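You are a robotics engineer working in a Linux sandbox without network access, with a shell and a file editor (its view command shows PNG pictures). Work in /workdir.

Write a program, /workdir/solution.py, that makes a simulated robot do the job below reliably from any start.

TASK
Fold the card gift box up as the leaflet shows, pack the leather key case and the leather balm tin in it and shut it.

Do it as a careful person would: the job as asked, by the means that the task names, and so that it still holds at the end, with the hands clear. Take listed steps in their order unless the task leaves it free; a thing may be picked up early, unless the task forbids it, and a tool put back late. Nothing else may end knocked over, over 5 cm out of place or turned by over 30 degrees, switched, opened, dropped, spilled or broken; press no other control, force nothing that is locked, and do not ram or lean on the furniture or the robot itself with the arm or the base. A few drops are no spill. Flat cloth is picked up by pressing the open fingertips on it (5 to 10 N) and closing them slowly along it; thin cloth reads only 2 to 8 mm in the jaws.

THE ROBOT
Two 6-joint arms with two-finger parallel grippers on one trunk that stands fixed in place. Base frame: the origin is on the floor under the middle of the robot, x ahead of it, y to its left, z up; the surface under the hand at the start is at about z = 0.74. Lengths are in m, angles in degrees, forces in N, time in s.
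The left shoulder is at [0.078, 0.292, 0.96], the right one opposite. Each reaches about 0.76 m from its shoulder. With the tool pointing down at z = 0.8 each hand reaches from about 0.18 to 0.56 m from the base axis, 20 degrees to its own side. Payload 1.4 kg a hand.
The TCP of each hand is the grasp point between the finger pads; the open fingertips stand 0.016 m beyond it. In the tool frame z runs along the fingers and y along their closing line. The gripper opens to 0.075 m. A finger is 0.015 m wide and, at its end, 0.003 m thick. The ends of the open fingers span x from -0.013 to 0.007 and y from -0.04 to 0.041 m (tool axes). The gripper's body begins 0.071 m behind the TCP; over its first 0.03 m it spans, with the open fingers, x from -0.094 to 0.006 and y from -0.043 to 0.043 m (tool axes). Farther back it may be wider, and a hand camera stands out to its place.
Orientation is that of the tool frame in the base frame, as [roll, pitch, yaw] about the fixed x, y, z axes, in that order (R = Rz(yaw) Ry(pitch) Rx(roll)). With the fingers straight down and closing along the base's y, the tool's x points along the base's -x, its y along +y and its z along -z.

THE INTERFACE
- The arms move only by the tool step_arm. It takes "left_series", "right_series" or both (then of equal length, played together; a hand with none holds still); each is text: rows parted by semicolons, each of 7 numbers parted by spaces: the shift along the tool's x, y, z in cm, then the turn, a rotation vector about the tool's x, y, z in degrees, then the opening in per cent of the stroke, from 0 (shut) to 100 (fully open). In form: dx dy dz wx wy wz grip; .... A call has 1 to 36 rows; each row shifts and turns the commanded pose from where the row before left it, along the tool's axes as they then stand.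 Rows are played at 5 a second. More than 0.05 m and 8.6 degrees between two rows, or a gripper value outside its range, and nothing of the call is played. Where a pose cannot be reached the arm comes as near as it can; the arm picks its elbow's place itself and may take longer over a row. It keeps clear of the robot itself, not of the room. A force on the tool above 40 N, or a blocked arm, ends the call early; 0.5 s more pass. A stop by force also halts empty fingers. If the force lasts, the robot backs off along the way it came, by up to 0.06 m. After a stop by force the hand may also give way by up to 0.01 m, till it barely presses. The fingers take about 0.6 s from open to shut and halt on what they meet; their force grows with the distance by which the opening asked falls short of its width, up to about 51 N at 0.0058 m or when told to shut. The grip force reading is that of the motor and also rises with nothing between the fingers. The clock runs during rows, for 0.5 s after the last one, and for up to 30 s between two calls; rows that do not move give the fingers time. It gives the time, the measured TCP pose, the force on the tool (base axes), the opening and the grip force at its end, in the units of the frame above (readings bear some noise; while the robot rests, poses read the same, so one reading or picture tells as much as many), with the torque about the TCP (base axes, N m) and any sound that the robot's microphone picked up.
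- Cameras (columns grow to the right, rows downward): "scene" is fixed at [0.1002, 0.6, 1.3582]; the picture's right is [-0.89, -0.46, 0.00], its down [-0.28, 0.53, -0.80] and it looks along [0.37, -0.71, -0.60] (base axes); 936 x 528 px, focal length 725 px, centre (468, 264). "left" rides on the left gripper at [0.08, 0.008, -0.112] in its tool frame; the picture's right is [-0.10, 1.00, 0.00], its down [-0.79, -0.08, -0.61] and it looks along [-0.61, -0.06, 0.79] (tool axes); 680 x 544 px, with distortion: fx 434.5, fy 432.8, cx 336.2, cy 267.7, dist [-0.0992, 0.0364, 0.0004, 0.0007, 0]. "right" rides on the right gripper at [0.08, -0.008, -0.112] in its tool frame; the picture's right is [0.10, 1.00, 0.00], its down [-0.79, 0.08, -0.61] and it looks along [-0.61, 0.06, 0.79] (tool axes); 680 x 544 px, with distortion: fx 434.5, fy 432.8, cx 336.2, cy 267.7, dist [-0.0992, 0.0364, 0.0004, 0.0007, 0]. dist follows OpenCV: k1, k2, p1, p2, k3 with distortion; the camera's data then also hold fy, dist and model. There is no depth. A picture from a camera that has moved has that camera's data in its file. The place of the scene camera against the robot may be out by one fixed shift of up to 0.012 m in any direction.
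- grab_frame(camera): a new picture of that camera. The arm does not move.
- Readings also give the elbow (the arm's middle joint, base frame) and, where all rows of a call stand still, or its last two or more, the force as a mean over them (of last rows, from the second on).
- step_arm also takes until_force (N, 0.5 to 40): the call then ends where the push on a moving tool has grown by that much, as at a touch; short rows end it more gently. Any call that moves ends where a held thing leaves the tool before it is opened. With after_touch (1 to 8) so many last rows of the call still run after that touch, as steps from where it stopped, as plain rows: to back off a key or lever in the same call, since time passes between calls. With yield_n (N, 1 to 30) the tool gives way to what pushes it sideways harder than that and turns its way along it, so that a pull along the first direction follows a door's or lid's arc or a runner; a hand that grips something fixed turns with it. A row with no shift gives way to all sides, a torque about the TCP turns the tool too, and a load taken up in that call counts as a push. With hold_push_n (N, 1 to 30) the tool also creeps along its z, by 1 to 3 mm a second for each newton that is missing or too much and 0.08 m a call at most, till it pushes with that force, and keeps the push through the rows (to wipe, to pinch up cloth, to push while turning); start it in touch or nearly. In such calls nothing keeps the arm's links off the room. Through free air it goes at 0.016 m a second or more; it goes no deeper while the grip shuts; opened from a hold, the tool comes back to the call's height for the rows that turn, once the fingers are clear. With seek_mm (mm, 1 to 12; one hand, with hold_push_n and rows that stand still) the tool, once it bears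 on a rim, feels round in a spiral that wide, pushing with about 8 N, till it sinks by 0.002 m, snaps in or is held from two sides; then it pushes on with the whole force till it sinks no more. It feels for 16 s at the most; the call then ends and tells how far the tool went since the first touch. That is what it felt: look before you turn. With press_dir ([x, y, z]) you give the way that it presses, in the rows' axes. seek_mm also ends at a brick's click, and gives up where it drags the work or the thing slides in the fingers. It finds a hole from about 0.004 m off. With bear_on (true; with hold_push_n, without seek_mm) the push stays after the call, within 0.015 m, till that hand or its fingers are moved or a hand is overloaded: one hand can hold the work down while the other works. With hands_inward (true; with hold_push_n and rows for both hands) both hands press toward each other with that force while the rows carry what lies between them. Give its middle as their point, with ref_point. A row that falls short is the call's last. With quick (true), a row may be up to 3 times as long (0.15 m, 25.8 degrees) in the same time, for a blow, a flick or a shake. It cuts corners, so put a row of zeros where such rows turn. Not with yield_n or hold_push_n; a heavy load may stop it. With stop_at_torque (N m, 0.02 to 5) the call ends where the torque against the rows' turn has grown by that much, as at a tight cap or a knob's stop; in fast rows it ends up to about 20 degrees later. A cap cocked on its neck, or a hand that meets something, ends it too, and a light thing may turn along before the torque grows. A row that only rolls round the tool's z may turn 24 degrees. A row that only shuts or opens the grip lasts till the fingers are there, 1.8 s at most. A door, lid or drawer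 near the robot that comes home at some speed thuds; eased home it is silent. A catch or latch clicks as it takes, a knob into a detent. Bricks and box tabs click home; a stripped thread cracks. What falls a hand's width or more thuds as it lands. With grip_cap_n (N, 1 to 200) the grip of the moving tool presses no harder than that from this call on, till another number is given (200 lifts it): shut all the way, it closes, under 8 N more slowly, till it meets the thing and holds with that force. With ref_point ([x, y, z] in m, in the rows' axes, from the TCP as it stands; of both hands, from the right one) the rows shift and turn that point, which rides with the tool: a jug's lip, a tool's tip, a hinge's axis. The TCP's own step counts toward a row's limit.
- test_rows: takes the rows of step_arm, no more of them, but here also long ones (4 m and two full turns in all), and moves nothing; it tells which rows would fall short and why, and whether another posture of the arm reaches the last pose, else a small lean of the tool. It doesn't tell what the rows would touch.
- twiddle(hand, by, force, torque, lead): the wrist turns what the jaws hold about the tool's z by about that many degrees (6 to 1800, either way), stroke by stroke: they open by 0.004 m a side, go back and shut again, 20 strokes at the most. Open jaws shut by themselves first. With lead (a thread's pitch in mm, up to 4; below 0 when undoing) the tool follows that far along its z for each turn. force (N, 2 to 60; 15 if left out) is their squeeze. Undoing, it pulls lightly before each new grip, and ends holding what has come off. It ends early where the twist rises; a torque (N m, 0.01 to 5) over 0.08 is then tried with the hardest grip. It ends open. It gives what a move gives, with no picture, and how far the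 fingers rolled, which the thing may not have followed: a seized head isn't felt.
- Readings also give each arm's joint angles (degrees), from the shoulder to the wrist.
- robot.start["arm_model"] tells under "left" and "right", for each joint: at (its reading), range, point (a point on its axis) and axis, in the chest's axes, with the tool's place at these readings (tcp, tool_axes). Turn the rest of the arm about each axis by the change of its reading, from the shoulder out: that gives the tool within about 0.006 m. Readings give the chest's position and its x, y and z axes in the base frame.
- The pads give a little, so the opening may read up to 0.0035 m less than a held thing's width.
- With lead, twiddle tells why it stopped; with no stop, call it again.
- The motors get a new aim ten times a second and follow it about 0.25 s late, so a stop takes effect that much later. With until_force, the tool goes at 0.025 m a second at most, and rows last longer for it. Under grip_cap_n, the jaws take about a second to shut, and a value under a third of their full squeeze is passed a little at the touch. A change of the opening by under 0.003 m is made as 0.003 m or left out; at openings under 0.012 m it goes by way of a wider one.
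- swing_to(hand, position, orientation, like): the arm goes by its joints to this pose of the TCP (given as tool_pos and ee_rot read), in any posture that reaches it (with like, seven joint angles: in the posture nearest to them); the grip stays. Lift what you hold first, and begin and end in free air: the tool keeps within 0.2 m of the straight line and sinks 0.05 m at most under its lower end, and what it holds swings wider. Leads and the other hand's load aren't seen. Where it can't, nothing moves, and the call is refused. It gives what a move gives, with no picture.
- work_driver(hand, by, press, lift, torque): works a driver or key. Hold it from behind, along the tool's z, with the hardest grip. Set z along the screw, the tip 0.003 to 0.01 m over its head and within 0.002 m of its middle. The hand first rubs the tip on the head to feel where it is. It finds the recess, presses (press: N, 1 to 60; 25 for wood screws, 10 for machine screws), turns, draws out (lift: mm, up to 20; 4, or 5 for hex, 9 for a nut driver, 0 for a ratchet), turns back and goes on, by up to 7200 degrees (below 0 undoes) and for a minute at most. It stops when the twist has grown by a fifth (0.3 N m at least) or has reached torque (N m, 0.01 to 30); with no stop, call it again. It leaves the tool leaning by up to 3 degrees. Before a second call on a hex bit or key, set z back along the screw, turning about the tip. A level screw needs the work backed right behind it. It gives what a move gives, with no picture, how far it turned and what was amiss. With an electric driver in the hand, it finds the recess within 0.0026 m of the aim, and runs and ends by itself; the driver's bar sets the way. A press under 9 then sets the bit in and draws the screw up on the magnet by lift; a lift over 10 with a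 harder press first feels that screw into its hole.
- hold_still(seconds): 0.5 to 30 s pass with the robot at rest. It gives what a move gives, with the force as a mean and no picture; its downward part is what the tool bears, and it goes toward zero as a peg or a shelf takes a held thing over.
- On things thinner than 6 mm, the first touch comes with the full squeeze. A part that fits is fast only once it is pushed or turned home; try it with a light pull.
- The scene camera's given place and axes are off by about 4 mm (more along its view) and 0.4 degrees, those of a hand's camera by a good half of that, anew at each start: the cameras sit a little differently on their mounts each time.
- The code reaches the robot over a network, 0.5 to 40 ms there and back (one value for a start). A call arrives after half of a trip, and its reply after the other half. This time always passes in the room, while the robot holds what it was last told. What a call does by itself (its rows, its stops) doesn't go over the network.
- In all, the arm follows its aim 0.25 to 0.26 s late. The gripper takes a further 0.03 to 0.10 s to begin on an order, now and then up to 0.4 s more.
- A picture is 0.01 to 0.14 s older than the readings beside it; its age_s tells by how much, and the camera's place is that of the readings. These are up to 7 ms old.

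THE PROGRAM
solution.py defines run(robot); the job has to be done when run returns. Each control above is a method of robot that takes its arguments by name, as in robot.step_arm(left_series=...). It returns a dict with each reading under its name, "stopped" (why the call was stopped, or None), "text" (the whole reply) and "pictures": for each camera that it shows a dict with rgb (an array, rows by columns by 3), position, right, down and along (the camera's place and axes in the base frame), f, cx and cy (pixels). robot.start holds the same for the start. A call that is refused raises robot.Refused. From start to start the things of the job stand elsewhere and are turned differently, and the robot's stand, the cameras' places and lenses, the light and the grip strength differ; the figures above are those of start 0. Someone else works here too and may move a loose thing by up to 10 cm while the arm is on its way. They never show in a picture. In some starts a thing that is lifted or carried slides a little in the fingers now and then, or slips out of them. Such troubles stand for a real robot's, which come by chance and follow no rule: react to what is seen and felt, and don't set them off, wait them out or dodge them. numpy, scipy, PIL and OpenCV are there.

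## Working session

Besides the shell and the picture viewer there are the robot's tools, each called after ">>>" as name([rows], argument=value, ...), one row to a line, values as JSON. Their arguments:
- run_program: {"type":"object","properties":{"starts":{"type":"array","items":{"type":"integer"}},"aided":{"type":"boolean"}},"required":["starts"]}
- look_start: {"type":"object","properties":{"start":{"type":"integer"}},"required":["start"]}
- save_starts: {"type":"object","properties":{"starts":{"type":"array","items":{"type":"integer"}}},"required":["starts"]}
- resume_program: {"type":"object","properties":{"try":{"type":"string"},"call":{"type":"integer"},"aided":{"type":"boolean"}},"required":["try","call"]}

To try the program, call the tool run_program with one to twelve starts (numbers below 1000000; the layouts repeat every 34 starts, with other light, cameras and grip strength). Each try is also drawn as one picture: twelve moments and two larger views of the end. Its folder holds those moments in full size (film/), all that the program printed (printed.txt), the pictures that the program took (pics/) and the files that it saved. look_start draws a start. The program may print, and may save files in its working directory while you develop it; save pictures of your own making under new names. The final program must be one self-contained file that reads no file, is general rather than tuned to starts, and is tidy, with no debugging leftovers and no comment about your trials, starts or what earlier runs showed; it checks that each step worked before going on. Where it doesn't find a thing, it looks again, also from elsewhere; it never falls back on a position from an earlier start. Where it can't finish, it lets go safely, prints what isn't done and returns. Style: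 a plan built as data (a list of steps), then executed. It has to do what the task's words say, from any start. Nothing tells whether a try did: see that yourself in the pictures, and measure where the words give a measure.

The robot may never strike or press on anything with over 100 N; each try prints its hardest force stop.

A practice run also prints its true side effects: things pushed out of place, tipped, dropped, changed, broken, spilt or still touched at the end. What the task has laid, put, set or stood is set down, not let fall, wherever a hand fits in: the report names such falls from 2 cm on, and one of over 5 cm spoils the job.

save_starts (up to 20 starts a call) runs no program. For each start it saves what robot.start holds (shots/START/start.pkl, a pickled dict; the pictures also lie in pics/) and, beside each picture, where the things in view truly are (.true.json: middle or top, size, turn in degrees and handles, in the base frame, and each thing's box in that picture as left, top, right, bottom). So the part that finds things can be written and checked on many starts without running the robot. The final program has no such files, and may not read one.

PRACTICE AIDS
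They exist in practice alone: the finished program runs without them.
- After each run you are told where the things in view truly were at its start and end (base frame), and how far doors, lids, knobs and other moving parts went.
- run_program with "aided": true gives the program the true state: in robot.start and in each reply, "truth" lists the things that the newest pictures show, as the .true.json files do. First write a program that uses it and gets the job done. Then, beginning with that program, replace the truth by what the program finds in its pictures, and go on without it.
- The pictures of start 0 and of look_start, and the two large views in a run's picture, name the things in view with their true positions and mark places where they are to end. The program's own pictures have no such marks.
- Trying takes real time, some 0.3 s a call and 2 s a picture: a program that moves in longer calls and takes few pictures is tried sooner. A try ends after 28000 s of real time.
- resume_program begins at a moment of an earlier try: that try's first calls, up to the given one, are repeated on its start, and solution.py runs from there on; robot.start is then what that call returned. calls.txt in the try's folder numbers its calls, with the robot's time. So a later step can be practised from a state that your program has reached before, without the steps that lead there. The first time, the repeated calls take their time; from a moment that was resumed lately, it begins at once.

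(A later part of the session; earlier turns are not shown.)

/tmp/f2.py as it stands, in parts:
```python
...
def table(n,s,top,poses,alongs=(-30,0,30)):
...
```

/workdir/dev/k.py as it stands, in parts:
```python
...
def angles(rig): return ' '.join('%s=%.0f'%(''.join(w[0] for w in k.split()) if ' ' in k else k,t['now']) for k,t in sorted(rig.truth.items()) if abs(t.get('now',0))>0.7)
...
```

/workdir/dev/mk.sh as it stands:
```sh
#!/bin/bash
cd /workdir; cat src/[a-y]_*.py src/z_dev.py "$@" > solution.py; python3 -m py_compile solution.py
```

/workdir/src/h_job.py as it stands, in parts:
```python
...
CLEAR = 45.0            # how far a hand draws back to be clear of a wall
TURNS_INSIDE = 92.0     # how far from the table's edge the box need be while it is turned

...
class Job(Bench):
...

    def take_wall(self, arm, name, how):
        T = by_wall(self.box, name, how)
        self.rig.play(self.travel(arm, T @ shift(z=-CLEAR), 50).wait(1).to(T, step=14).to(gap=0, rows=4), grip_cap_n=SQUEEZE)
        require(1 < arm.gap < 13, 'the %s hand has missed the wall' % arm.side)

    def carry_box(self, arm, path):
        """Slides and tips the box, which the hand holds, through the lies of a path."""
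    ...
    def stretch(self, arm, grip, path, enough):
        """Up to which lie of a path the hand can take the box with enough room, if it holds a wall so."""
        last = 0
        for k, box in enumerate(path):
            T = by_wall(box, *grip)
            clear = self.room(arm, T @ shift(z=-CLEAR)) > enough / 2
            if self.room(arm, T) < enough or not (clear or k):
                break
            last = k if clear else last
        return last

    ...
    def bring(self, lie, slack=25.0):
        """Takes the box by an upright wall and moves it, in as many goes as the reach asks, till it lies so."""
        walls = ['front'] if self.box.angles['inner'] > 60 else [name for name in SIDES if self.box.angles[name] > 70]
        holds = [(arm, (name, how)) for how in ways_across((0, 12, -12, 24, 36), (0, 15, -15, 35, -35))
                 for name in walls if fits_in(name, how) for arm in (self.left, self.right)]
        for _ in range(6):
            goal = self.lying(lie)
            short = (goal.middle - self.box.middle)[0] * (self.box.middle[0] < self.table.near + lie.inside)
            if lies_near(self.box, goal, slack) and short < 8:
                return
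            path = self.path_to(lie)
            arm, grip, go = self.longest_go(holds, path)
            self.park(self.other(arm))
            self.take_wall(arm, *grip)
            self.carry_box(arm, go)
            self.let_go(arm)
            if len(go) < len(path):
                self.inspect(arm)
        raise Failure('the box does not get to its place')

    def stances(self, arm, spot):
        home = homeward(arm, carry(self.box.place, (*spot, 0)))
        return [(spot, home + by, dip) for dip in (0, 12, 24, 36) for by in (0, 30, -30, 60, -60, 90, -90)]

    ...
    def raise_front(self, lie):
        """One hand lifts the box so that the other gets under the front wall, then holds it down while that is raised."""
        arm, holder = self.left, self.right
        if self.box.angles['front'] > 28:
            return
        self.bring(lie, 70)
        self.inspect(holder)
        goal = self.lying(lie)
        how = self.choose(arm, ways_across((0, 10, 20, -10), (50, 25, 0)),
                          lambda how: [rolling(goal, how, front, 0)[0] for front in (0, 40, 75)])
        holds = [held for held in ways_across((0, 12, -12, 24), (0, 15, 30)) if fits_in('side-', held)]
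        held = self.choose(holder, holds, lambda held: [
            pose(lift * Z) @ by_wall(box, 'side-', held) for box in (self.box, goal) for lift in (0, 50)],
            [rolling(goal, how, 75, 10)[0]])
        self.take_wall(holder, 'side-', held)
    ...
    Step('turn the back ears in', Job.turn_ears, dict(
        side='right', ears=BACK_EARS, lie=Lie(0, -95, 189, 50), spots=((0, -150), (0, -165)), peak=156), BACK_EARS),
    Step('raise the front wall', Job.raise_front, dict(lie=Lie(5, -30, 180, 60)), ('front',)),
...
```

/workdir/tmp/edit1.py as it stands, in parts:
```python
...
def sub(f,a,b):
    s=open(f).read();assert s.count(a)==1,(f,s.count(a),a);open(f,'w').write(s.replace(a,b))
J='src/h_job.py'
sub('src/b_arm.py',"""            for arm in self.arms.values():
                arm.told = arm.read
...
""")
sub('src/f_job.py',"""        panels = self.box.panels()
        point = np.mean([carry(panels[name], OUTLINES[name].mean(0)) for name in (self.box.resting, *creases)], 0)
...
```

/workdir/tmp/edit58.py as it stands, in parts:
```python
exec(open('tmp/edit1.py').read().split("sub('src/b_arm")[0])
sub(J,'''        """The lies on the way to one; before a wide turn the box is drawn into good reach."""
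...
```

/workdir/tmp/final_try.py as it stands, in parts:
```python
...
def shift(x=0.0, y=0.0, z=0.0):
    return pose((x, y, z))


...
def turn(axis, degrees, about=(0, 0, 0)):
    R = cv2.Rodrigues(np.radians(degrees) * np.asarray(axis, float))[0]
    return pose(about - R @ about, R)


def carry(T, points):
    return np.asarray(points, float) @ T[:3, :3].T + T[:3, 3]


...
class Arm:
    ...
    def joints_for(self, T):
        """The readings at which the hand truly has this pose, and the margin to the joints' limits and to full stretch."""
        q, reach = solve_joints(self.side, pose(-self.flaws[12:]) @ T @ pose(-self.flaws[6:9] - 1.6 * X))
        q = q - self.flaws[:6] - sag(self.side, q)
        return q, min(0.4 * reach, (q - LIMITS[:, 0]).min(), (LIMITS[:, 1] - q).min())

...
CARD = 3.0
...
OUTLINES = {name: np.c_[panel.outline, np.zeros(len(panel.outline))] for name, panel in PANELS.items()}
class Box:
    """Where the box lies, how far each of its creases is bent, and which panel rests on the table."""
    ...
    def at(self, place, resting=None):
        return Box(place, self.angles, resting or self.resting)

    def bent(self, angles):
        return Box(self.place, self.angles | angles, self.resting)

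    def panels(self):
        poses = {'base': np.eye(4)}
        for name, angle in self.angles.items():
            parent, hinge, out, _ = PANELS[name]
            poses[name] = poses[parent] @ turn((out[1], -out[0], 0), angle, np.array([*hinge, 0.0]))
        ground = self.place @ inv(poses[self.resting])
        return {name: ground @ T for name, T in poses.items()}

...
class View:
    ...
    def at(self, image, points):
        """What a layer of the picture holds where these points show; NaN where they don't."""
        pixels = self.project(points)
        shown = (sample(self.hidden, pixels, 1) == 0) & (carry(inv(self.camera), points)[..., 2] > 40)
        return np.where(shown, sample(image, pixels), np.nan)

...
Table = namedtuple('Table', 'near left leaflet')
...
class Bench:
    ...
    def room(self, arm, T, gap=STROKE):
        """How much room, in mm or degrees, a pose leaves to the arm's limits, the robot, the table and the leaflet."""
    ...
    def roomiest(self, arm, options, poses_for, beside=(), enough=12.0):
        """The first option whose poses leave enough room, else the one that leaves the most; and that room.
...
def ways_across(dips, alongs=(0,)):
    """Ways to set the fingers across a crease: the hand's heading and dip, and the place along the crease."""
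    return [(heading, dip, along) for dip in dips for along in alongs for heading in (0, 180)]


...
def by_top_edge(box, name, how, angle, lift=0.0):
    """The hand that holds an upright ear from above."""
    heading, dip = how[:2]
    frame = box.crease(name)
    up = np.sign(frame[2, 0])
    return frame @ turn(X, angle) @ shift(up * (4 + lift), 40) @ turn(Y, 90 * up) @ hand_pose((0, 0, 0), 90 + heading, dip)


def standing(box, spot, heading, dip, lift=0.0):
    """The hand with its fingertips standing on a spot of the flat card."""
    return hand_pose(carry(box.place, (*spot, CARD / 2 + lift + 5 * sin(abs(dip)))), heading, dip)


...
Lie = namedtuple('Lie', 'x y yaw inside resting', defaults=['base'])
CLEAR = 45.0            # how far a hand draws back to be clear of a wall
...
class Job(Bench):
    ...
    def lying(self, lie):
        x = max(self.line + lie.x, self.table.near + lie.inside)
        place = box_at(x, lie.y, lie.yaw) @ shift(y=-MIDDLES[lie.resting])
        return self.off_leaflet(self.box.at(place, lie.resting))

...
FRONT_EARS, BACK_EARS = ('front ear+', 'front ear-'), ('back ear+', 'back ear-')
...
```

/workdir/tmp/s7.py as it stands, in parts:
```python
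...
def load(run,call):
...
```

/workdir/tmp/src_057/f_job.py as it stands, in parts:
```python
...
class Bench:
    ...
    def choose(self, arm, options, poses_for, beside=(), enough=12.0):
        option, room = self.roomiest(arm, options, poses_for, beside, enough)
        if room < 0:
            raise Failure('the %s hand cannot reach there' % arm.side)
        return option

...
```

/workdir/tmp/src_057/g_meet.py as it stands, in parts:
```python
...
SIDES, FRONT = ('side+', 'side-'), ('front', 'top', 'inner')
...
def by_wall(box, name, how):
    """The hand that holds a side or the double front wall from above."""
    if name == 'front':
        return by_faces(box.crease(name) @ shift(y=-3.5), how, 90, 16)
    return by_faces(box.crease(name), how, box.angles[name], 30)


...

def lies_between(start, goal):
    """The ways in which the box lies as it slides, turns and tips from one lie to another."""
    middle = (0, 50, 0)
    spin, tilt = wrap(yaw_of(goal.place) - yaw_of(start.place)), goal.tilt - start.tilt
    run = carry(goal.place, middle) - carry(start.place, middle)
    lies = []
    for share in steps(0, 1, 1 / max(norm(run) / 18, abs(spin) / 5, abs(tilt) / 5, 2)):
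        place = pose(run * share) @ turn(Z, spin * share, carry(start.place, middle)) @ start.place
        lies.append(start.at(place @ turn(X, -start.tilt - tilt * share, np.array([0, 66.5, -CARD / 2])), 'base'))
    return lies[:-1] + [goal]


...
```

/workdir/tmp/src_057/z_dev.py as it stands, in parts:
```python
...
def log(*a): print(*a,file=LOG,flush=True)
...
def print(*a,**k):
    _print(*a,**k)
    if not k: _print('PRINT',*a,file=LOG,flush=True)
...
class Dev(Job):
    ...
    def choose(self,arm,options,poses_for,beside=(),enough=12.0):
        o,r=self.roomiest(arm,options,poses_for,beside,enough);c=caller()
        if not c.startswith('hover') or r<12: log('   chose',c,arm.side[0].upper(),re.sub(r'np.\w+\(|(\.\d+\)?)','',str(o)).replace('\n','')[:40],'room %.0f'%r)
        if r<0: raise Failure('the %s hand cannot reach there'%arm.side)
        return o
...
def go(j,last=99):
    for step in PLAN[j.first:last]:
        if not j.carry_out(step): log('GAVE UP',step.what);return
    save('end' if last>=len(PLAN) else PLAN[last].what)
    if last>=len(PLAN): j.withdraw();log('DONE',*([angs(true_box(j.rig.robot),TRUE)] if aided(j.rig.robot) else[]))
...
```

```bash
cd /workdir; grep -h "DONE\|GAVE" runs/058_*/log.txt | cut -c1-120; python3 dev/brief.py 058_start153 "pack the key" "shut" | cut -c1-170 | grep -v "relieve\|back_off" | head -40; python3 dev/brief.py 058_start160 "fold the other" "raise the front" | cut -c1-170 | grep -v "relieve\|back_off\|prise" | head -70
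```

```text
DONE fr=90 to=94 in=85 ba=88 li=93 fl=86 s+=90 fe+=90 be+=90 w+=94 s-=90 fe-=90 be-=90 w-=94
DONE fr=90 to=94 in=85 ba=88 li=94 fl=86 s+=90 fe+=90 be+=90 w+=94 s-=90 fe-=90 be-=90 w-=93
DONE fr=89 to=91 in=88 ba=88 li=94 fl=86 s+=90 fe+=90 be+=90 w+=91 s-=90 fe-=90 be-=90 w-=94
DONE fr=90 to=94 in=85 ba=88 li=93 fl=86 s+=90 fe+=90 be+=90 w+=92 s-=90 fe-=90 be-=90 w-=94
DONE fr=89 to=90 in=89 ba=88 li=93 fl=86 s+=90 fe+=90 be+=90 w+=93 s-=90 fe-=90 be-=90 w-=94
DONE fr=90 to=94 in=85 ba=88 li=93 fl=87 s+=90 fe+=90 be+=90 w+=94 s-=90 fe-=90 be-=90 w-=95
DONE fr=89 to=92 in=87 ba=88 li=94 fl=86 s+=90 fe+=90 be+=90 w+=94 s-=90 fe-=90 be-=90 w-=94
DONE fr=90 to=92 in=87 ba=88 li=93 fl=86 s+=90 fe+=90 be+=90 w+=91 s-=90 fe-=90 be-=90 w-=93
DONE fr=89 to=90 in=90 ba=88 li=94 fl=86 s+=90 fe+=90 be+=90 w+=92 s-=90 fe-=90 be-=90 w-=94
DONE fr=90 to=95 in=85 ba=88 li=93 fl=86 s+=90 fe+=90 be+=90 w+=92 s-=90 fe-=90 be-=90 w-=94
DONE fr=90 to=93 in=86 ba=88 li=93 fl=86 s+=90 fe+=90 be+=90 w+=94 s-=90 fe-=90 be-=90 w-=95
DONE fr=90 to=92 in=87 ba=88 li=93 fl=87 s+=90 fe+=90 be+=90 w+=95 s-=90 fe-=90 be-=90 w-=94
== 058_start153
STEP pack the key case call 371 t=970 11:11:02
 373 find key case 0.70 [448 376] 3 err [-3 5] 0 z750
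 chose pack:13 L ((180, 0, 0), 270) room 23
 374 take:2 L[-54 -358 37] a[0 1 2] F[-1 0 0] g75.0/0 | 399 18 181 
 376 take:4 L[-51 -355 1] a[-3 -2 3] F[2 0 0] g75.0/0 | 399 18 181 
 377 take:6 L[-52 -354 0] a[-2 -3 4] F[1 0 1] g47.5/24 | 399 18 181 
 STOP 378 stopped in row 13 (left hand): the held thing left the tool
 378 pack:16 L[-78 -116 67] a[1 1 0] F[6 -2 0] g0.0/0 | 399 18 181 
PRINT Trying to pack the key case: the robot stopped early (stopped in row 13 (left hand): the held thing left the tool)
 389 look L m0.000 s4014 399 20 181 | err [0 -2] 0.1 m0.000 
 389 look L m0.126 s3180 389 63 187B | err [10 -45] 5.8 m0.000 
 391 find key case 0.71 [472 194] 117 err [-5 6] -1 z750
 393 find key case 0.73 [476 192] 117 err [-1 4] -1 z750
 chose pack:13 L ((0, 0, 0), 270) room 23
 394 take:2 L[-78 -176 37] a[-1 3 2] F[4 -1 1] g74.8/0 | 399 18 181 
 396 take:4 L[-78 -173 3] a[-2 0 1] F[0 1 1] g74.8/0 | 399 18 181 
 397 take:6 L[-78 -173 1] a[-1 0 3] F[-1 0 0] g47.5/25 | 399 18 181 
 398 pack:16 L[-34 0 67] a[-2 1 2] F[8 -8 -2] g47.5/25 | 399 18 181 
 400 pack:19 L[-35 -2 5] a[-1 3 2] F[2 -1 4] g47.5/25 | 399 18 181 
 401 pack:21 L[-39 0 92] a[3 1 -1] F[9 -8 -2] g57.4/0 | 399 18 181 
 403 find key case 0.70 [434 18] 92 err [-1 1] 1 z753
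STEP pack the balm tin call 403 t=1035 11:12:35
 405 find balm tin 0.59 [350 376] 0 err [-1 6] 0 z750
 chose pack:13 L ((180, 0, 0), 270) room 59
 406 take:2 L[45 -358 37] a[-1 0 1] F[0 0 1] g74.6/0 | 399 18 181 
 408 take:4 L[45 -358 1] a[-2 0 2] F[0 -1 1] g74.6/0 | 399 18 181 
 409 take:6 L[47 -358 0] a[-3 -1 3] F[0 0 0] g50.8/22 | 399 18 181 
 410 pack:16 L[30 1 65] a[0 1 3] F[8 -7 -1] g50.8/23 | 399 18 181 
 412 pack:19 L[32 -2 3] a[-2 3 3] F[3 -2 3] g50.8/22 | 399 18 181 
 413 pack:21 L[30 0 93] a[0 0 -2] F[4 -4 -2] g60.9/0 | 399 18 181 
 415 find balm tin 0.66 [368 16] 0 err [-1 -1] -0 z753
== 058_start160
STEP fold the other side up call 111 t=266 10:50:59
 113 take_wall:2 L[-85 -17 31] a[0 0 -1] F[2 -6 0] g2.2/57 | 428 -198 207 s-=89 
 114 carry_box:7 L[-86 -12 30] a[-6 -1 0] F[8 -3 2] g2.2/57 | 413 -31 175 s-=86 
 115 let_go:1 L[-94 -39 66] a[0 -2 0] F[-1 1 -3] g45.4/0 | 413 -31 174 
 117 look L m0.000 s5728 414 -31 174 | err [0 0] -0.4 m0.000 
 119 take_wall:2 R[-86 15 24] a[-3 0 6] F[5 4 0] g2.2/57 | 412 -30 174 
 120 carry_box:7 R[-93 13 30] a[-60 -26 0] F[11 10 6] g4.3/57 | 345 -45 147 fr=4 fe+=4 s-=76 fe-=-5 tilt6
 121 let_go:1 R[-107 20 74] a[-1 3 0] F[1 1 -1] g44.3/0 | 389 -55 153 fr=1 fe+=1 s-=74 fe-=-8 
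 chose grip:1 R (180, 20, 0) room 25
 123 look R m0.000 s5428 393 -54 156 s+=7 | err [-3 -3] 3.2 s+=-0 m0.000 
 chose grip:1 R None room -inf
PRINT Trying to fold the other side up: the right hand cannot reach there
 132 look L m0.000 s3785 389 -55 153 s+=0 s-=77 | err [0 0] -0.1 s+=-0 s-=74 m0.000 
 134 take_wall:2 R[-89 36 26] a[-4 -2 3] F[-1 -1 1] g2.2/57 | 388 -54 153 s-=80 
 135 carry_box:7 R[-89 37 26] a[-3 -3 4] F[3 7 1] g2.2/57 | 438 -40 128 
 136 let_go:1 R[-96 36 73] a[-2 0 1] F[-3 -9 -2] g45.0/0 | 439 -40 129 
 chose grip:1 R (180, 20, 0) room 25
 138 look R m0.000 s6257 439 -38 128 s+=3 | err [2 -1] -0.3 s+=-0 m0.000 
 chose grip:1 R (180, 20, 0) room 25
 152 look R m0.000 s5579 439 -36 128 s+=15 | err [3 -1] 0.1 s+=12 m0.000 
 chose grip:1 R (180, 20, 0) room 25
 153 stand_up:10 R[114 0 29] a[0 -2 2] F[1 -4 2] g74.9/0 | 440 -40 128 
 156 stand_up:18 R[106 -1 39] a[-11 2 -1] F[2 2 3] g7.2/15 | 443 -42 128 s+=68 
 157 overbend:10 R[58 -1 23] a[2 2 -4] F[2 3 9] g2.9/56 | 444 -43 128 s+=143 fe+=-11 be+=-11 
 159 overbend:15 R[94 2 66] a[0 -1 1] F[-1 0 -1] g44.6/0 | 442 -41 127 s+=86 
 161 look R m0.001 s5064 440 -37 127 s+=90 | err [5 0] -0.1 s+=86 m0.000 
STEP turn the front ears in call 161 t=405 10:54:36
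 163 take_wall:2 L[86 0 29] a[1 0 1] F[1 0 1] g2.2/57 | 439 -37 127 s+=89 
 164 carry_box:7 L[87 1 29] a[1 -1 1] F[0 0 0] g2.2/57 | 400 75 177 
 165 let_go:1 L[87 -1 76] a[2 1 -1] F[1 -2 -3] g44.6/0 | 401 76 177 s+=86 
 167 look L m0.000 s6381 401 76 177 s+=87 s-=84 | err [0 0] -0.5 s+=86 s-=80 m0.000 
 chose turn_ears:8 L (180, -10, 0) room 20
 chose turn_ears:8 L (0, 20, 0) room 11
 chose pin:2 R ((0, 225), -185, 0) room 31
 168 pin:5 R[5 223 7] a[-3 2 2] F[-1 0 2] g0.0/43 | 401 76 177 
 172 pin:7 R[4 226 1] a[-2 -1 0] F[3 1 17] g0.0/44 | 400 76 177 
 173 turn_ear:2 L[95 -103 75] a[-1 -1 1] F[0 1 3] g35.6/0 | 400 76 177 
 175 turn_ear:4 L[92 -105 29] a[1 1 1] F[1 1 1] g2.2/57 | 400 76 177 s+=88 
 176 turn_ear:9 L[68 -27 33] a[1 -2 -2] F[-4 4 0] g2.2/58 | 400 76 177 fe+=152 
 178 turn_ear:14 L[44 -62 77] a[3 -1 -1] F[-1 1 -1] g29.9/0 | 400 76 177 s+=86 fe+=89 
 179 turn_ear:2 L[-110 -102 74] a[4 -1 -1] F[-10 3 0] g36.0/0 | 400 76 177 
 183 turn_ear:4 L[-97 -101 27] a[-2 -1 2] F[-1 0 1] g2.2/57 | 400 76 177 fe-=-10 
 184 turn_ear:9 L[-74 -32 33] a[1 5 0] F[5 -4 1] g2.2/57 | 400 76 177 fe-=153 tilt1
 186 turn_ear:14 L[-61 -62 81] a[2 -1 -1] F[-6 3 -2] g29.9/0 | 400 76 177 s-=82 fe-=90 
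 187 unpin:1 R[1 225 78] a[-1 -1 -1] F[0 -1 -2] g0.0/44 | 400 76 177 
 190 look L m0.000 s6279 399 76 176 fe+=84 fe-=85 | err [2 0] -0.6 fe+=89 fe-=90 m0.000 
STEP turn the back ears in call 190 t=494 10:56:53
 192 take_wall:2 R[88 1 26] a[0 -2 4] F[-1 -2 1] g2.2/57 | 399 75 177 s+=88 
 193 carry_box:7 R[87 1 26] a[-4 1 4] F[-2 -3 -1] g2.2/57 | 396 -94 189 tilt1
 194 let_go:1 R[85 -2 74] a[0 2 1] F[1 1 -1] g44.6/0 | 397 -95 189 s+=86 
 196 look R m0.000 s6456 395 -95 189 s+=88 s-=84 | err [2 0] 0.1 s+=86 s-=82 m0.000 
 chose turn_ears:8 R (180, 0, 0) room 34
 chose turn_ears:8 R (0, 10, 0) room -1
PRINT Trying to turn the back ears in: the right hand cannot reach there
 205 look L m0.000 s3784 398 -92 189 be+=-13 be-=-11 | err [-2 -3] -0.3 be+=-11 be-=-11 m0.000 
 208 look R m0.000 s7139 398 -97 189 s+=87 s-=86 be+=0 be-=0 | err [-1 2] 0.0 s+=86 s-=82 be+=-11 be-=-11 m0.000 
 chose turn_ears:8 R (180, 0, 0) room 35
 chose turn_ears:8 R (0, 10, 0) room 4
 chose pin:2 L ((0, -165), 143, 36) room 15
 209 pin:5 L[-3 -162 11] a[2 0 2] F[2 -2 4] g0.0/44 | 397 -95 189 
 211 pin:7 L[2 -165 0] a[-3 2 5] F[2 1 18] g0.0/44 | 396 -95 189 
 212 turn_ear:2 R[92 103 74] a[-2 3 1] F[0 0 2] g35.6/0 | 396 -95 189 
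 216 turn_ear:4 R[90 105 29] a[-2 0 2] F[0 0 1] g2.2/57 | 396 -95 189 s+=88 be+=-4 
 217 turn_ear:9 R[69 21 31] a[1 8 0] F[-3 -3 -1] g2.2/57 | 396 -95 189 fr=-1 be+=156 
 219 turn_ear:14 R[49 60 75] a[-2 3 1] F[-1 0 -1] g29.9/0 | 396 -95 189 be+=91 
 220 turn_ear:2 R[-98 105 73] a[-1 1 1] F[11 1 -1] g36.0/0 | 396 -95 189 
 222 turn_ear:4 R[-92 106 28] a[-1 0 2] F[1 0 1] g2.2/57 | 396 -95 189 be-=-4 
 223 turn_ear:9 R[-72 23 31] a[-3 6 1] F[8 2 0] g2.2/58 | 396 -95 189 be-=156 
 225 turn_ear:14 R[-56 61 79] a[-2 3 1] F[9 3 -1] g30.2/0 | 396 -95 189 be-=91 
```

View /workdir/runs/058_start153/film.png

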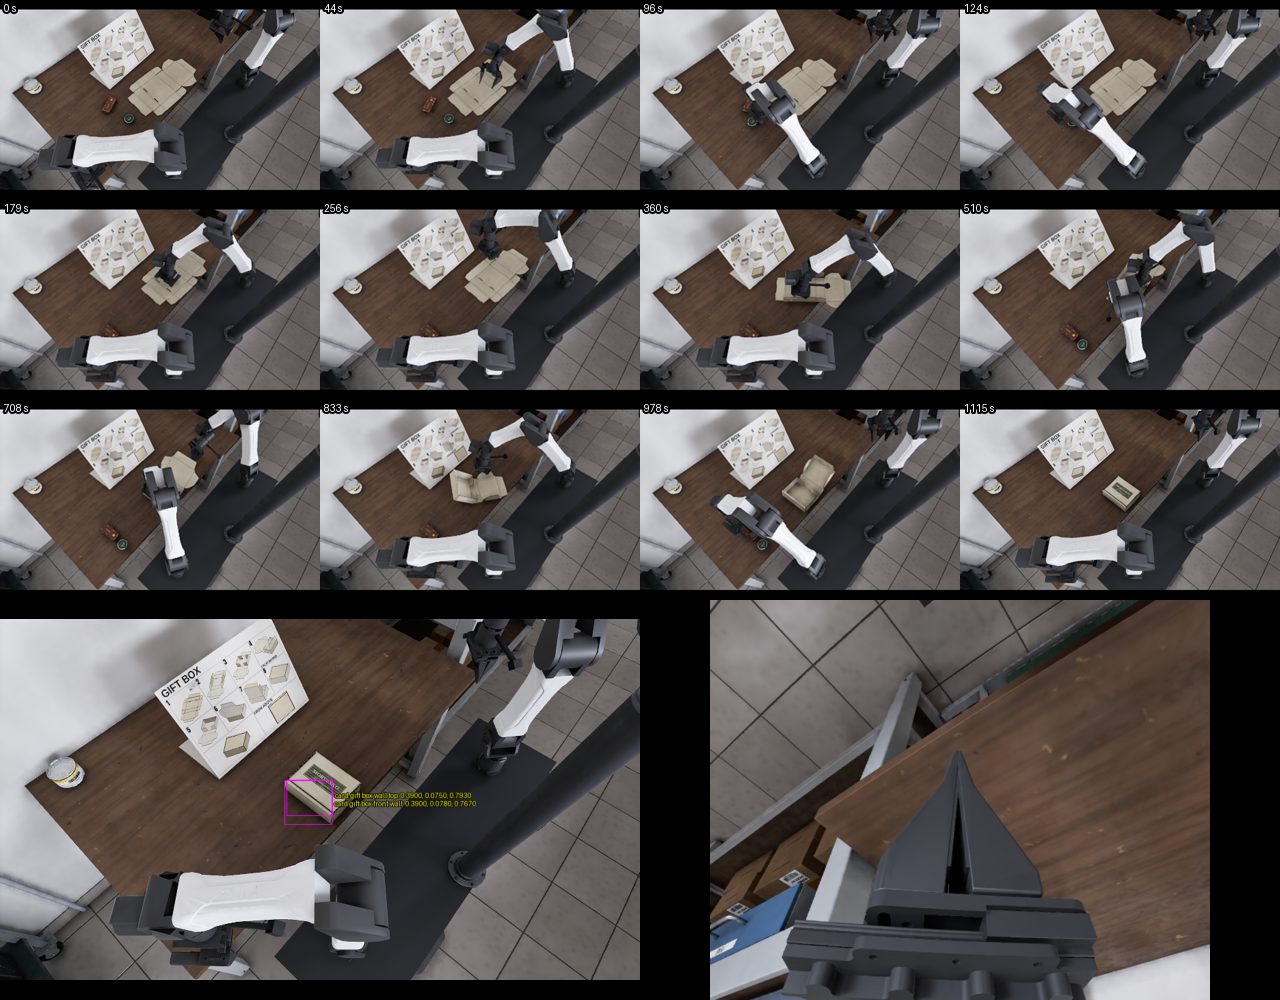

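```bash
cd /workdir; cat > tmp/lack.py <<'EOF'
import glob,re,numpy as np,collections
D=collections.defaultdict(list)
for d in sorted(glob.glob('runs/05[0-9]_start*')):
    try: L=open(d+'/log.txt').read().split('\n')
    except: continue
    step='';near=0;prev=''
    for l in L:
        m=re.search(r'table \[(\d+)',l)
        if m: near=int(m[1])
        if l.startswith('STEP'): step=l[5:].split(' call')[0]
        m=re.search(r'carry_box:\d+ ([RL])\[[^]]*\] a\[(\S+) (\S+) (\S+)\] .*\| (.*)',l)
        if m: D[step].append((np.linalg.norm([float(m[k]) for k in(2,3,4)]),d[5:],near,prev.split('|')[-1].strip(),m[5].strip()))
        prev=l
for k,v in D.items():
    v.sort(reverse=True);print(k,len(v),'p90 %.0f'%np.percentile([x[0] for x in v],90))
    for x in v[:5]:
        if x[0]>8.5: print('    %.0f %s near %d: %s -> %s'%x)
EOF
python3 tmp/lack.py; python3 dev/brief.py 055_start65 "fold the other" | cut -c1-150 | head -14; python3 dev/brief.py 058_start163 "fold one side" "fold the other" | cut -c1-150 | grep -v "relieve\|back_off" | head -24; grep -h "chose turn_ears" runs/05[5-8]*/log.txt | awk '{print $NF}' | sort -n | uniq -c | head
```

```text
fold the other side up 105 p90 6
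    65 058_start160 near 324: 412 -30 174 -> 345 -45 147 fr=4 fe+=4 s-=76 fe-=-5 tilt6
turn the front ears in 81 p90 4
turn the back ears in 81 p90 5
raise the front wall 92 p90 7
raise the back wall 160 p90 4
stand the box on its base 78 p90 8
    13 054_start18 near 292: 509 90 145B  tilt38 -> 403 17 180
    11 057_start104 near 296: 509 92 143B  tilt38 -> 401 18 180 to=90 in=91
    10 053_start12 near 280: 499 87 144B in=90 tilt38 -> 406 19 180 to=89 tilt1
    10 053_start4 near 336: 551 90 143B in=97 tilt39 -> 419 17 180 to=84 tilt1
    9 056_start95 near 384: 606 78 141B in=89 tilt38 -> 470 18 180 to=90 tilt1
fold the far wing 2 p90 6
fold the flap 2 p90 8
== 055_start65
STEP fold the other side up call 116 t=263 07:57:48
 117 take_wall:2 R[-88 4 27] a[-1 -1 3] F[2 1 1] g1.9/58 | 419 -195 179 
 118 carry_box:7 R[-87 3 29] a[-5 -5 1] F[3 9 2] g1.9/58 | 407 -29 138 s+=2 fe+=-135 s-=100 tilt13
 119 let_go:1 R[-107 -7 77] a[-1 3 -2] F[-6 -14 0] g45.0/0 | 389 -30 144 fe+=-35 s-=84 tilt6
 chose grip:1 R (180, 20, 0) room 25
 121 look R m0.039 s5089 408 -28 139 s+=62 | err [-15 -13] -5.2 s+=1 m0.067 
 121 look R m0.006 s5307 427 3 138 s+=73 s-=81 | err [-11 -49] -5.4 s+=1 s-=84 m0.067 
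 chose grip:1 R (180, 20, 0) room 25
 122 stand_up:10 R[85 -57 63] a[2 -2 2] F[0 1 2] g33.3/0 | 388 -30 144 tilt7
 127 stand_up:18 R[76 -50 25] a[-1 -14 13] F[0 -1 -2] g0.0/44 | 385 -35 144 fe+=-13 tilt4
PRINT Trying to fold the other side up: the side+ has not come up
 128 relieve:3 L[410 -302 207] a[1 0 0] F[1 1 0] g74.6/0 | 385 -35 144 tilt4
 129 relieve:3 R[76 -50 25] a[-1 0 0] F[0 0 0] g0.0/44 | 385 -35 144 tilt4
== 058_start163
STEP fold one side up call 66 t=136 10:46:24
 chose drag:3 R ((0, 90), -131, 0) room 15
 69 drag:7 R[8 99 1] a[12 19 1] F[-5 -5 11] g74.8/0 | 473 -114 163 
 70 drag:10 R[9 100 1] a[11 17 0] F[-5 -6 9] g75.1/0 | 455 -128 163 
 71 drag:12 R[6 97 32] a[2 3 -1] F[1 1 -2] g75.1/0 | 455 -129 163 
 73 look R m0.000 s5495 454 -129 163 | err [1 1] 0.3 m0.000 
 chose grip:1 R (0, 20, 25) room 23
 75 look R m0.000 s4700 454 -129 163 s-=0 | err [2 1] 0.0 s-=0 m0.000 
 chose grip:1 R (0, 20, 25) room 24
 76 prise:11 R[-111 26 6] a[1 -1 2] F[-2 -1 1] g75.1/0 | 455 -129 163 
 STOP 79 stopped in row 4 (right hand): the force on the tool passed its limit at 40 N (the readings are from after the stop); the commanded pose is n
 79 prise:14 R[-108 27 2] a[0 1 0] F[-1 1 1] g75.1/0 | 455 -129 163 
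PRINT Trying to fold one side up: the robot stopped early (stopped in row 4 (right hand): the force on the tool passed its limit at 40 N (the readings
 90 look L m0.000 s3005 457 -128 163 s+=1 s-=-0 | err [-2 -1] -0.1 s+=0 s-=0 m0.000 
 chose grip:1 R (0, 20, 25) room 21
 93 look R m0.000 s4681 454 -129 163 s-=-0 | err [1 1] -0.1 s-=0 m0.000 
 chose grip:1 R (0, 20, 25) room 24
 94 prise:11 R[-109 28 7] a[-1 -1 1] F[-2 -2 1] g75.1/0 | 455 -129 163 
 98 prise:14 R[-107 30 -2] a[-3 -3 4] F[-2 -1 22] g74.5/0 | 455 -129 163 
 99 prise:17 R[-102 29 -2] a[-1 -2 4] F[-4 1 18] g63.7/10 | 458 -129 163 
 100 prise:25 R[-92 28 5] a[-9 -2 9] F[-1 1 17] g30.0/0 | 458 -129 163 s-=7 
 101 prise:34 R[-101 25 48] a[1 1 -3] F[0 1 -2] g36.2/0 | 458 -129 163 
 103 look R m0.000 s4731 457 -130 163 s-=7 | err [2 1] -0.1 s-=7 m0.000 
      1 -1
      1 4
      2 11
      1 12
      4 13
      8 14
      5 15
      5 16
      2 17
      6 18
```

```bash
cd /workdir; for s in 140 160 162 167 154; do python3 dev/brief.py 058_start$s "raise the front" "roll the front" | cut -c1-190 | grep "carry_box\|raise_front:1[0-9] \|raise_front:2[01] "; done; grep -n "def lies_between" -A12 src/g_meet.py | head -0; for d in runs/05[3-8]_start*; do n=${d##*start}; near=$(grep calibrated $d/log.txt | tail -1 | sed -E 's/.*table \[([0-9]+).*/\1/'); python3 dev/brief.py ${d#runs/} "fold the other" "turn the front" | grep -m1 "take_wall" | sed -E "s/.*take_wall:2 ([RL]\[-?[0-9]+).*\| /$((n%34)) $n near $near \1 /" ; done | awk '{print $0, "inside", $6-$4}' | sort -n | awk '$NF<125'
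```

```text
 216 carry_box:7 L[88 -3 25] a[-3 3 5] F[-3 6 -1] g2.0/52 | 403 -30 181 
 chose raise_front:11 R (0, 12, 30) room 16
 222 carry_box:7 R[-87 31 27] a[-6 0 3] F[4 2 0] g2.0/52 | 399 -29 181 
 223 raise_front:17 R[-81 32 81] a[-3 1 -1] F[0 1 -1] g2.0/52 L[-46 -186 7] a[-1 1 2] F[6 0 2] g0.0/36 | 408 -28 180 s-=68 tilt21
 227 raise_front:20 L[-46 -164 -3] a[-1 4 3] F[-3 0 -1] g0.0/35 | 408 -28 180 tilt21
 228 raise_front:21 R[-86 32 25] a[-4 -2 5] F[8 3 14] g2.0/53 | 403 -30 180 fr=7 to=4 in=3 s-=89 
 chose raise_front:11 R (180, -12, 0) room 10
 233 carry_box:7 R[-89 -2 27] a[-2 -1 3] F[4 3 1] g2.2/57 | 405 -34 180 fr=0 
 234 raise_front:17 R[-85 -1 81] a[-1 2 -1] F[0 0 -2] g2.2/57 L[-46 -186 8] a[1 -1 1] F[1 0 3] g0.0/44 | 409 -29 180 s-=64 tilt18
 237 raise_front:20 L[-45 -163 -3] a[0 2 3] F[3 0 0] g0.0/44 | 409 -28 180 tilt18
 238 raise_front:21 R[-89 0 25] a[-2 0 5] F[-3 -1 14] g2.2/57 | 404 -29 180 fr=7 to=4 in=3 s-=82 
 chose raise_front:11 R (0, 12, 15) room 14
 223 carry_box:7 R[-86 15 29] a[-4 -1 1] F[7 6 2] g2.1/54 | 401 -32 180 
 224 raise_front:17 R[-82 15 80] a[-1 1 0] F[-2 -1 -1] g2.1/53 L[-42 -186 5] a[-2 0 3] F[8 1 3] g0.0/38 | 410 -28 180 s-=71 tilt18
 228 raise_front:20 L[-43 -166 -2] a[-1 4 3] F[-2 -1 0] g0.0/37 | 410 -28 180 tilt18
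 229 raise_front:21 R[-84 14 25] a[-3 1 5] F[-3 -2 13] g2.1/53 | 405 -29 180 fr=6 to=3 s-=89 
 chose raise_front:11 R (0, 12, 15) room 13
 190 carry_box:7 R[-87 16 28] a[-5 -2 2] F[8 5 1] g2.2/57 | 400 -31 180 
 191 raise_front:17 R[-83 16 79] a[-4 -1 1] F[-3 -2 -1] g2.2/57 L[-49 -187 8] a[-1 0 0] F[8 1 3] g0.0/44 | 405 -30 180 s+=86 s-=71 tilt18
 192 raise_front:20 L[-48 -164 -3] a[-1 1 3] F[-2 0 -2] g0.0/44 | 405 -30 180 tilt18
 193 raise_front:21 R[-86 16 25] a[-4 -1 5] F[-1 -1 15] g2.2/58 | 402 -30 180 fr=8 to=4 in=4 s-=89 
 chose raise_front:11 R (0, 12, 15) room 13
 184 carry_box:7 R[-87 17 26] a[-5 -3 4] F[9 6 1] g2.0/50 | 400 -32 181 
 185 raise_front:17 R[-84 18 82] a[0 -2 -2] F[0 0 -2] g2.0/51 L[-47 -187 7] a[-1 0 1] F[5 1 1] g0.0/39 | 407 -29 180 s-=74 tilt15
 188 raise_front:20 L[-48 -163 0] a[0 0 1] F[-2 -1 0] g0.0/39 | 408 -29 180 tilt15
 189 raise_front:21 R[-86 18 24] a[-3 -4 6] F[-2 -2 14] g2.0/51 | 403 -31 180 fr=8 to=4 in=4 s-=89 
4 106 near 336 R[-87 435 -199 177  inside 99
4 140 near 336 R[-87 433 -198 177  inside 97
4 38 near 336 R[-87 436 -196 178  inside 100
4 4 near 336 R[-87 444 -196 177 s-=88  inside 108
4 72 near 336 R[-87 441 -196 176  inside 105
6 108 near 328 L[-87 437 -204 213  inside 109
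6 142 near 328 R[-88 443 -201 213 s-=88  inside 115
6 40 near 328 L[-88 432 -204 215  inside 104
6 74 near 328 R[-87 448 -198 213  inside 120
10 112 near 324 R[-86 426 -133 183  inside 102
10 146 near 324 R[-86 435 -130 182  inside 111
10 78 near 324 R[-87 402 -136 183  inside 78
18 18 near 292 R[-87 410 -14 189 s-=88  inside 118
24 160 near 324 L[-85 428 -198 207 s-=89  inside 104
24 58 near 324 R[-87 439 -193 206  inside 115
24 92 near 324 R[-87 443 -196 207  inside 119
27 163 near 384 R[-85 456 -125 163  inside 72
27 61 near 384 R[-87 468 -123 163  inside 84
27 95 near 384 R[-85 458 -129 163  inside 74
31 167 near 328 R[-88 420 -189 179  inside 92
31 65 near 324 R[-88 419 -195 179  inside 95
31 99 near 328 R[-87 423 -192 180  inside 95
33 169 near 332 R[-87 424 -193 191  inside 92
33 33 near 336 R[-88 441 -127 190 s-=88  inside 105
33 67 near 332 R[-87 432 -193 192  inside 100
```

```bash
cd /workdir; cat > tmp/ear.py <<'EOF'
import pickle,glob,sys
exec(open('tmp/final_try.py').read())
class R:
    start=pickle.load(open('shots/0/start.pkl','rb'))
J=Job(R)
def states():
    for d in sorted(glob.glob('runs/05[6-8]_start*')):
        for f in glob.glob(d+'/state_*.pkl'):
            s=pickle.load(open(f,'rb'))
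            if s['what']=='turn the back ears in': yield d,s
S=list(states())
def rooms(s,lie,side=86,peak=156):
    for k,a in s['arms'].items(): J.rig.arms[k].flaws=a['flaws']
    J.table=Table(*s['job']['table'][1:]);J.box=Box(*s['job']['box'][1:]).bent({'side-':side});J.box=J.lying(lie)
    out=[]
    for name in BACK_EARS:
        P=lambda how:[by_top_edge(J.box,name,how,*at) for at in((-10,CLEAR),(50,0),(92,CLEAR),(peak,0))]
        how,r=J.roomiest(J.right,ways_across((0,10,-10,20,-20,30)),P,enough=99);out.append((how,r,P(how)))
    return out
for d,s in S:
    if '160' in d:
        how,r,P=rooms(s,Lie(0,-95,189,50))[1];print(how,r,J.right.flaws[:6].round(1))
        for T in P: print(J.right.joints_for(T)[0].round(0),round(J.right.joints_for(T)[1]),round(J.room(J.right,T)))
for lie in [Lie(x,y,yaw,50) for x in(0,) for y in(-95,-120) for yaw in(183,189,195,201)]:
    r=np.array([[o[1] for o in rooms(s,lie)] for d,s in S]);print(lie[:3],r.min(0).round(),np.percentile(r,15,axis=0).round(),np.median(r,0).round())
EOF
python3 tmp/ear.py
```

```text
(0, 10, 0) 17.99421082950539 [-0.3 -0.7 -0.4 -0.9  0.4 -0.5]
[ 17.  58.  51.  77.  79. -92.] 9 18
[ 18.  51.  75.  51.  84. -30.] 27 54
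[20. 47. 71. 57. 91. 13.] 24 48
[23. 57. 63. 63. 99. 80.] 17 34
(0, -95, 183) [25.  6.] [30. 27.] [34. 33.]
(0, -95, 189) [41. -6.] [43. 18.] [48. 24.]
(0, -95, 195) [46. -6.] [50. 10.] [55. 15.]
(0, -95, 201) [60. -9.] [64.  4.] [66. 10.]
(0, -120, 183) [37. 10.] [42. 30.] [44. 36.]
(0, -120, 189) [48. -0.] [51. 22.] [55. 28.]
(0, -120, 195) [56. -6.] [60. 16.] [63. 21.]
(0, -120, 201) [68. -6.] [71. 11.] [76. 16.]
```

```bash
cd /workdir; python3 - <<'EOF'
src=open('tmp/ear.py').read().split("for d,s in S:")[0]
exec(src)
def full(s,lie,side,dyaw=0,dx=0):
    for k,a in s['arms'].items(): J.rig.arms[k].flaws=a['flaws']
    J.table=Table(*s['job']['table'][1:]);J.box=Box(*s['job']['box'][1:]).bent({'side-':side});J.box=J.lying(lie._replace(yaw=lie.yaw+dyaw))
    P=lambda name,how:[by_top_edge(J.box,name,how,*at) for at in((-10,CLEAR),(50,0),(92,CLEAR),(156,0))]
    g={n:J.roomiest(J.right,ways_across((0,10,-10,20,-20,30)),lambda how:P(n,how)) for n in BACK_EARS}
    st=[x for spot in((0,-150),(0,-165)) for x in J.stances(J.left,spot)]
    o,r=J.roomiest(J.left,st,lambda x:[standing(J.box,*x)@shift(z=-b) for b in(0,75)],[T for n,(how,_) in g.items() for T in P(n,how)])
    return [g[n][1] for n in BACK_EARS]+[r,o[2]]
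for lie in [Lie(0,-95,189,50),Lie(0,-95,185,50),Lie(0,-110,185,50),Lie(0,-120,183,50)]:
    r=np.array([full(s,lie,84) for d,s in S[::2]+[x for x in S if x[0][-3:] in('t95','163')]]);print(lie[:3],r.min(0).round(),np.percentile(r,15,axis=0).round(),np.median(r,0).round(),r[:,3].max(),r[-2:].round().tolist(),flush=True)
EOF
grep -h "chose turn_ears\|chose pin" runs/056_start95/log.txt runs/058_start163/log.txt runs/055_start61/log.txt
```

```text
(0, -95, 189) [28. -8. 12. 36.] [33.  6. 13. 36.] [35. 13. 13. 36.] 36.0 [[40.0, -8.0, 14.0, 36.0], [40.0, -8.0, 14.0, 36.0]]
(0, -95, 185) [15. -8. 13. 36.] [21. 10. 15. 36.] [24. 16. 15. 36.] 36.0 [[29.0, -8.0, 16.0, 36.0], [28.0, -8.0, 16.0, 36.0]]
(0, -110, 185) [23. -8. 13. 36.] [28. 11. 14. 36.] [31. 20. 14. 36.] 36.0 [[35.0, -8.0, 16.0, 36.0], [34.0, -8.0, 16.0, 36.0]]
(0, -120, 183) [22. -1. 13. 36.] [27. 16. 15. 36.] [30. 24. 15. 36.] 36.0 [[33.0, -1.0, 23.0, 36.0], [33.0, -1.0, 23.0, 36.0]]
   chose turn_ears:8 L (180, 0, 0) room 13
   chose turn_ears:8 L (0, 10, 0) room 16
   chose pin:2 R ((0, 180), -211, 0) room 13
   chose turn_ears:8 R (180, 0, 0) room 40
   chose turn_ears:8 R (0, 10, 0) room 11
   chose pin:2 L ((0, -165), 116, 36) room 20
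   chose pin:2 R ((0, 49), -97, 45) room 9
   chose turn_ears:8 L (180, 0, 0) room 13
   chose turn_ears:8 L (0, 0, 0) room 14
   chose pin:2 R ((0, 180), -210, 0) room 15
   chose turn_ears:8 R (180, 0, 0) room 38
   chose turn_ears:8 R (0, 10, 0) room 13
   chose pin:2 L ((0, -165), 116, 36) room 20
   chose pin:2 R ((0, 49), 261, 45) room 9
   chose turn_ears:8 L (180, 0, 0) room 14
   chose turn_ears:8 L (0, 10, 0) room 17
   chose pin:2 R ((0, 180), -211, 0) room 13
   chose turn_ears:8 R (180, 0, 0) room 40
   chose turn_ears:8 R (0, 10, 0) room 12
   chose pin:2 L ((0, -165), 116, 36) room 20
   chose pin:2 R ((0, 49), 261, 45) room 9
```

```bash
cd /workdir; python3 - <<'EOF'
src=open('tmp/ear.py').read().split("for d,s in S:")[0]
exec(src)
def full(s,lie,side,dyaw=0,dx=0):
    for k,a in s['arms'].items(): J.rig.arms[k].flaws=a['flaws']
    J.table=Table(*s['job']['table'][1:]);J.box=Box(*s['job']['box'][1:]).bent({'side-':side});J.box=J.lying(lie._replace(yaw=lie.yaw+dyaw))
    P=lambda name,how:[by_top_edge(J.box,name,how,*at) for at in((-10,CLEAR),(50,0),(92,CLEAR),(156,0))]
    g={n:J.roomiest(J.right,ways_across((0,10,-10,20,-20,30)),lambda how:P(n,how)) for n in BACK_EARS}
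    st=[x for spot in((0,-150),(0,-165)) for x in J.stances(J.left,spot)]
    o,r=J.roomiest(J.left,st,lambda x:[standing(J.box,*x)@shift(z=-b) for b in(0,75)],[T for n,(how,_) in g.items() for T in P(n,how)])
    return [g[n][1] for n in BACK_EARS]+[r,g['back ear-'][0][1]]
sel=S[::4]+[x for x in S if x[0][-3:] in('160','t95','163')]
for lie in [Lie(0,-95,189,50),Lie(0,-120,183,50),Lie(0,-120,180,50),Lie(0,-140,183,50),Lie(0,-140,180,50)]:
  for side in (83,87):
    r=np.array([full(s,lie,side) for d,s in sel]);print(lie[:3],side,r.min(0).round(),np.median(r,0).round(),r[-3:].round().tolist(),flush=True)
EOF
```

```text
(0, -95, 189) 83 [29. -9. 14.  0.] [35.  5. 14. 10.] [[40.0, -9.0, 15.0, 0.0], [34.0, 3.0, 14.0, 10.0], [40.0, -9.0, 15.0, 0.0]]
(0, -95, 189) 87 [29.  1. 14.  0.] [35. 23. 20.  0.] [[40.0, 1.0, 22.0, 10.0], [34.0, 20.0, 20.0, 0.0], [40.0, 1.0, 22.0, 10.0]]
(0, -120, 183) 83 [23. -9. 13.  0.] [29. 17. 16.  0.] [[33.0, -9.0, 17.0, 0.0], [28.0, 15.0, 16.0, 0.0], [33.0, -9.0, 17.0, 0.0]]
(0, -120, 183) 87 [23. 14. 13.  0.] [29. 35. 13.  0.] [[33.0, 14.0, 22.0, 10.0], [28.0, 32.0, 13.0, 0.0], [33.0, 14.0, 22.0, 10.0]]
(0, -120, 180) 83 [14. -1. 13.  0.] [20. 21. 18.  0.] [[25.0, -1.0, 22.0, 10.0], [19.0, 19.0, 18.0, 0.0], [24.0, -1.0, 22.0, 10.0]]
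(0, -120, 180) 87 [14. 14. 13.  0.] [20. 38. 15.  0.] [[25.0, 14.0, 16.0, 0.0], [19.0, 36.0, 15.0, 0.0], [24.0, 15.0, 16.0, 0.0]]
(0, -140, 183) 83 [32. -5. 13.  0.] [39. 20. 15.  0.] [[42.0, -5.0, 23.0, 10.0], [37.0, 19.0, 15.0, 0.0], [41.0, -4.0, 23.0, 10.0]]
(0, -140, 183) 87 [32. 14. 13.  0.] [39. 38. 19.  0.] [[42.0, 14.0, 13.0, 0.0], [37.0, 36.0, 19.0, 0.0], [41.0, 15.0, 13.0, 0.0]]
(0, -140, 180) 83 [24.  1. 13.  0.] [30. 24. 17.  0.] [[33.0, 1.0, 23.0, 10.0], [29.0, 22.0, 17.0, 0.0], [33.0, 1.0, 23.0, 10.0]]
(0, -140, 180) 87 [24. 17. 13.  0.] [30. 41. 14.  0.] [[33.0, 17.0, 15.0, 0.0], [29.0, 39.0, 14.0, 0.0], [33.0, 18.0, 15.0, 0.0]]
```

```bash
cd /workdir; cat > tmp/edit59.py <<'EOF'
exec(open('tmp/edit1.py').read().split("sub('src/b_arm")[0])
sub(J,'TURNS_INSIDE = 92.0     #','TURNS_INSIDE = 100.0    #')
sub(J,'''    def take_wall(self, arm, name, how):
''','''    def over_edge(self, box):
        """The box rocked back as far as a flat front ear needs to pass over the table's edge without catching on it."""
        ears = ['front ear' + name[-1] for name in SIDES if box.angles[name] < 45]
        inside = min((carry(box.panels()[name], OUTLINES[name])[:, 0].max() - self.table.near for name in ears), default=np.inf)
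        return rocked_back(box, np.interp(inside, (20, 45), (6, 0)))

    def take_wall(self, arm, name, how):
''')
sub(J,'''            T = by_wall(box, *grip)
            clear = self.room(arm, T @ shift(z=-CLEAR)) > enough / 2
            if self.room(arm, T) < enough or not (clear or k):
''','''            T, rocked = by_wall(box, *grip), by_wall(self.over_edge(box), *grip)
            clear = self.room(arm, T @ shift(z=-CLEAR)) > enough / 2
            if min(self.room(arm, T), self.room(arm, rocked)) < enough or not (clear or k):
''')
sub(J,'''            self.carry_box(arm, go)
''','''            self.carry_box(arm, [go[0], *map(self.over_edge, go), go[-1]])
''')
sub(J,'''        self.bring(lie, 70)
''','''        self.bring(lie, 40 if self.attempt else 125)
''')
sub(J,'lie=Lie(0, -95, 189, 50)','lie=Lie(0, -135, 181, 50)')
sub('src/g_meet.py','''def lies_between(start, goal):
''','''def rocked_back(box, degrees):
    """The box tipped about the back edge of its base."""
    return box.at(box.place @ turn(X, -degrees, np.array([0, 66.5, -CARD / 2])))


def lies_between(start, goal):
''')
sub('src/g_meet.py','''        lies.append(start.at(place @ turn(X, -start.tilt - tilt * share, np.array([0, 66.5, -CARD / 2])), 'base'))
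''','''        lies.append(rocked_back(start.at(place, 'base'), start.tilt + tilt * share))
''')
sub('src/f_job.py','''        option, room = self.roomiest(arm, options, poses_for, beside, enough)
        if room < 0:
''','''        """The roomiest option. After failed attempts it may cut a little into the margins."""
        option, room = self.roomiest(arm, options, poses_for, beside, enough)
        if room < -2 * min(self.attempt, 3):
''')
sub('src/z_dev.py','if r<0: raise','if r<-2*min(self.attempt,3): raise')
EOF
python3 tmp/edit59.py; dev/mk.sh dev/all.py; dev/dry.sh; for s in 1 2 3; do echo "seed $s"; SEED=$s dev/dry.sh 4 6 10 24 25 26 27 31 33 | grep -v "shut the box"; done
```

```text
seed 1
[fold the other side up] PRINT Trying to fold the other side up: no hand reaches a wall  26 
seed 2
seed 3
[fold the other side up] PRINT Trying to fold the other side up: the box does not get to its place  6 
[fold the other side up] PRINT Trying to fold the other side up: no hand reaches a wall  6 6 6 26 26 26 26 
[fold the other side up] GAVE UP fold the other side up  6 26 
```

```bash
cd /workdir; python3 - <<'EOF'
import pickle,numpy as np,cv2
ims=[]
for n in range(34):
    s=pickle.load(open(f'shots/{n}/start.pkl','rb'));p=s['pictures']['scene'];im=p['rgb'].copy()
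    def pr(P):
        d=np.array(P)/1000-np.array(p['position']);z=d@p['along'];return (int(p['cx']+p['f']*(d@p['right'])/z),int(p['cy']+p['f']*(d@p['down'])/z))
    cv2.polylines(im,[np.array([pr((x,y,740)) for x,y in((275,-135),(275,-420),(525,-420),(525,-135))])],True,(255,0,0),2)
    im=cv2.resize(im[0:330,330:936],(260,142));cv2.putText(im,str(n),(3,14),0,.5,(255,255,0),1);ims.append(im)
ims+=[ims[0]*0]
cv2.imwrite('tmp/mosaic59.png',np.vstack([np.hstack(ims[i:i+5]) for i in range(0,35,5)])[...,::-1])
EOF
```

```text
(no output)
```

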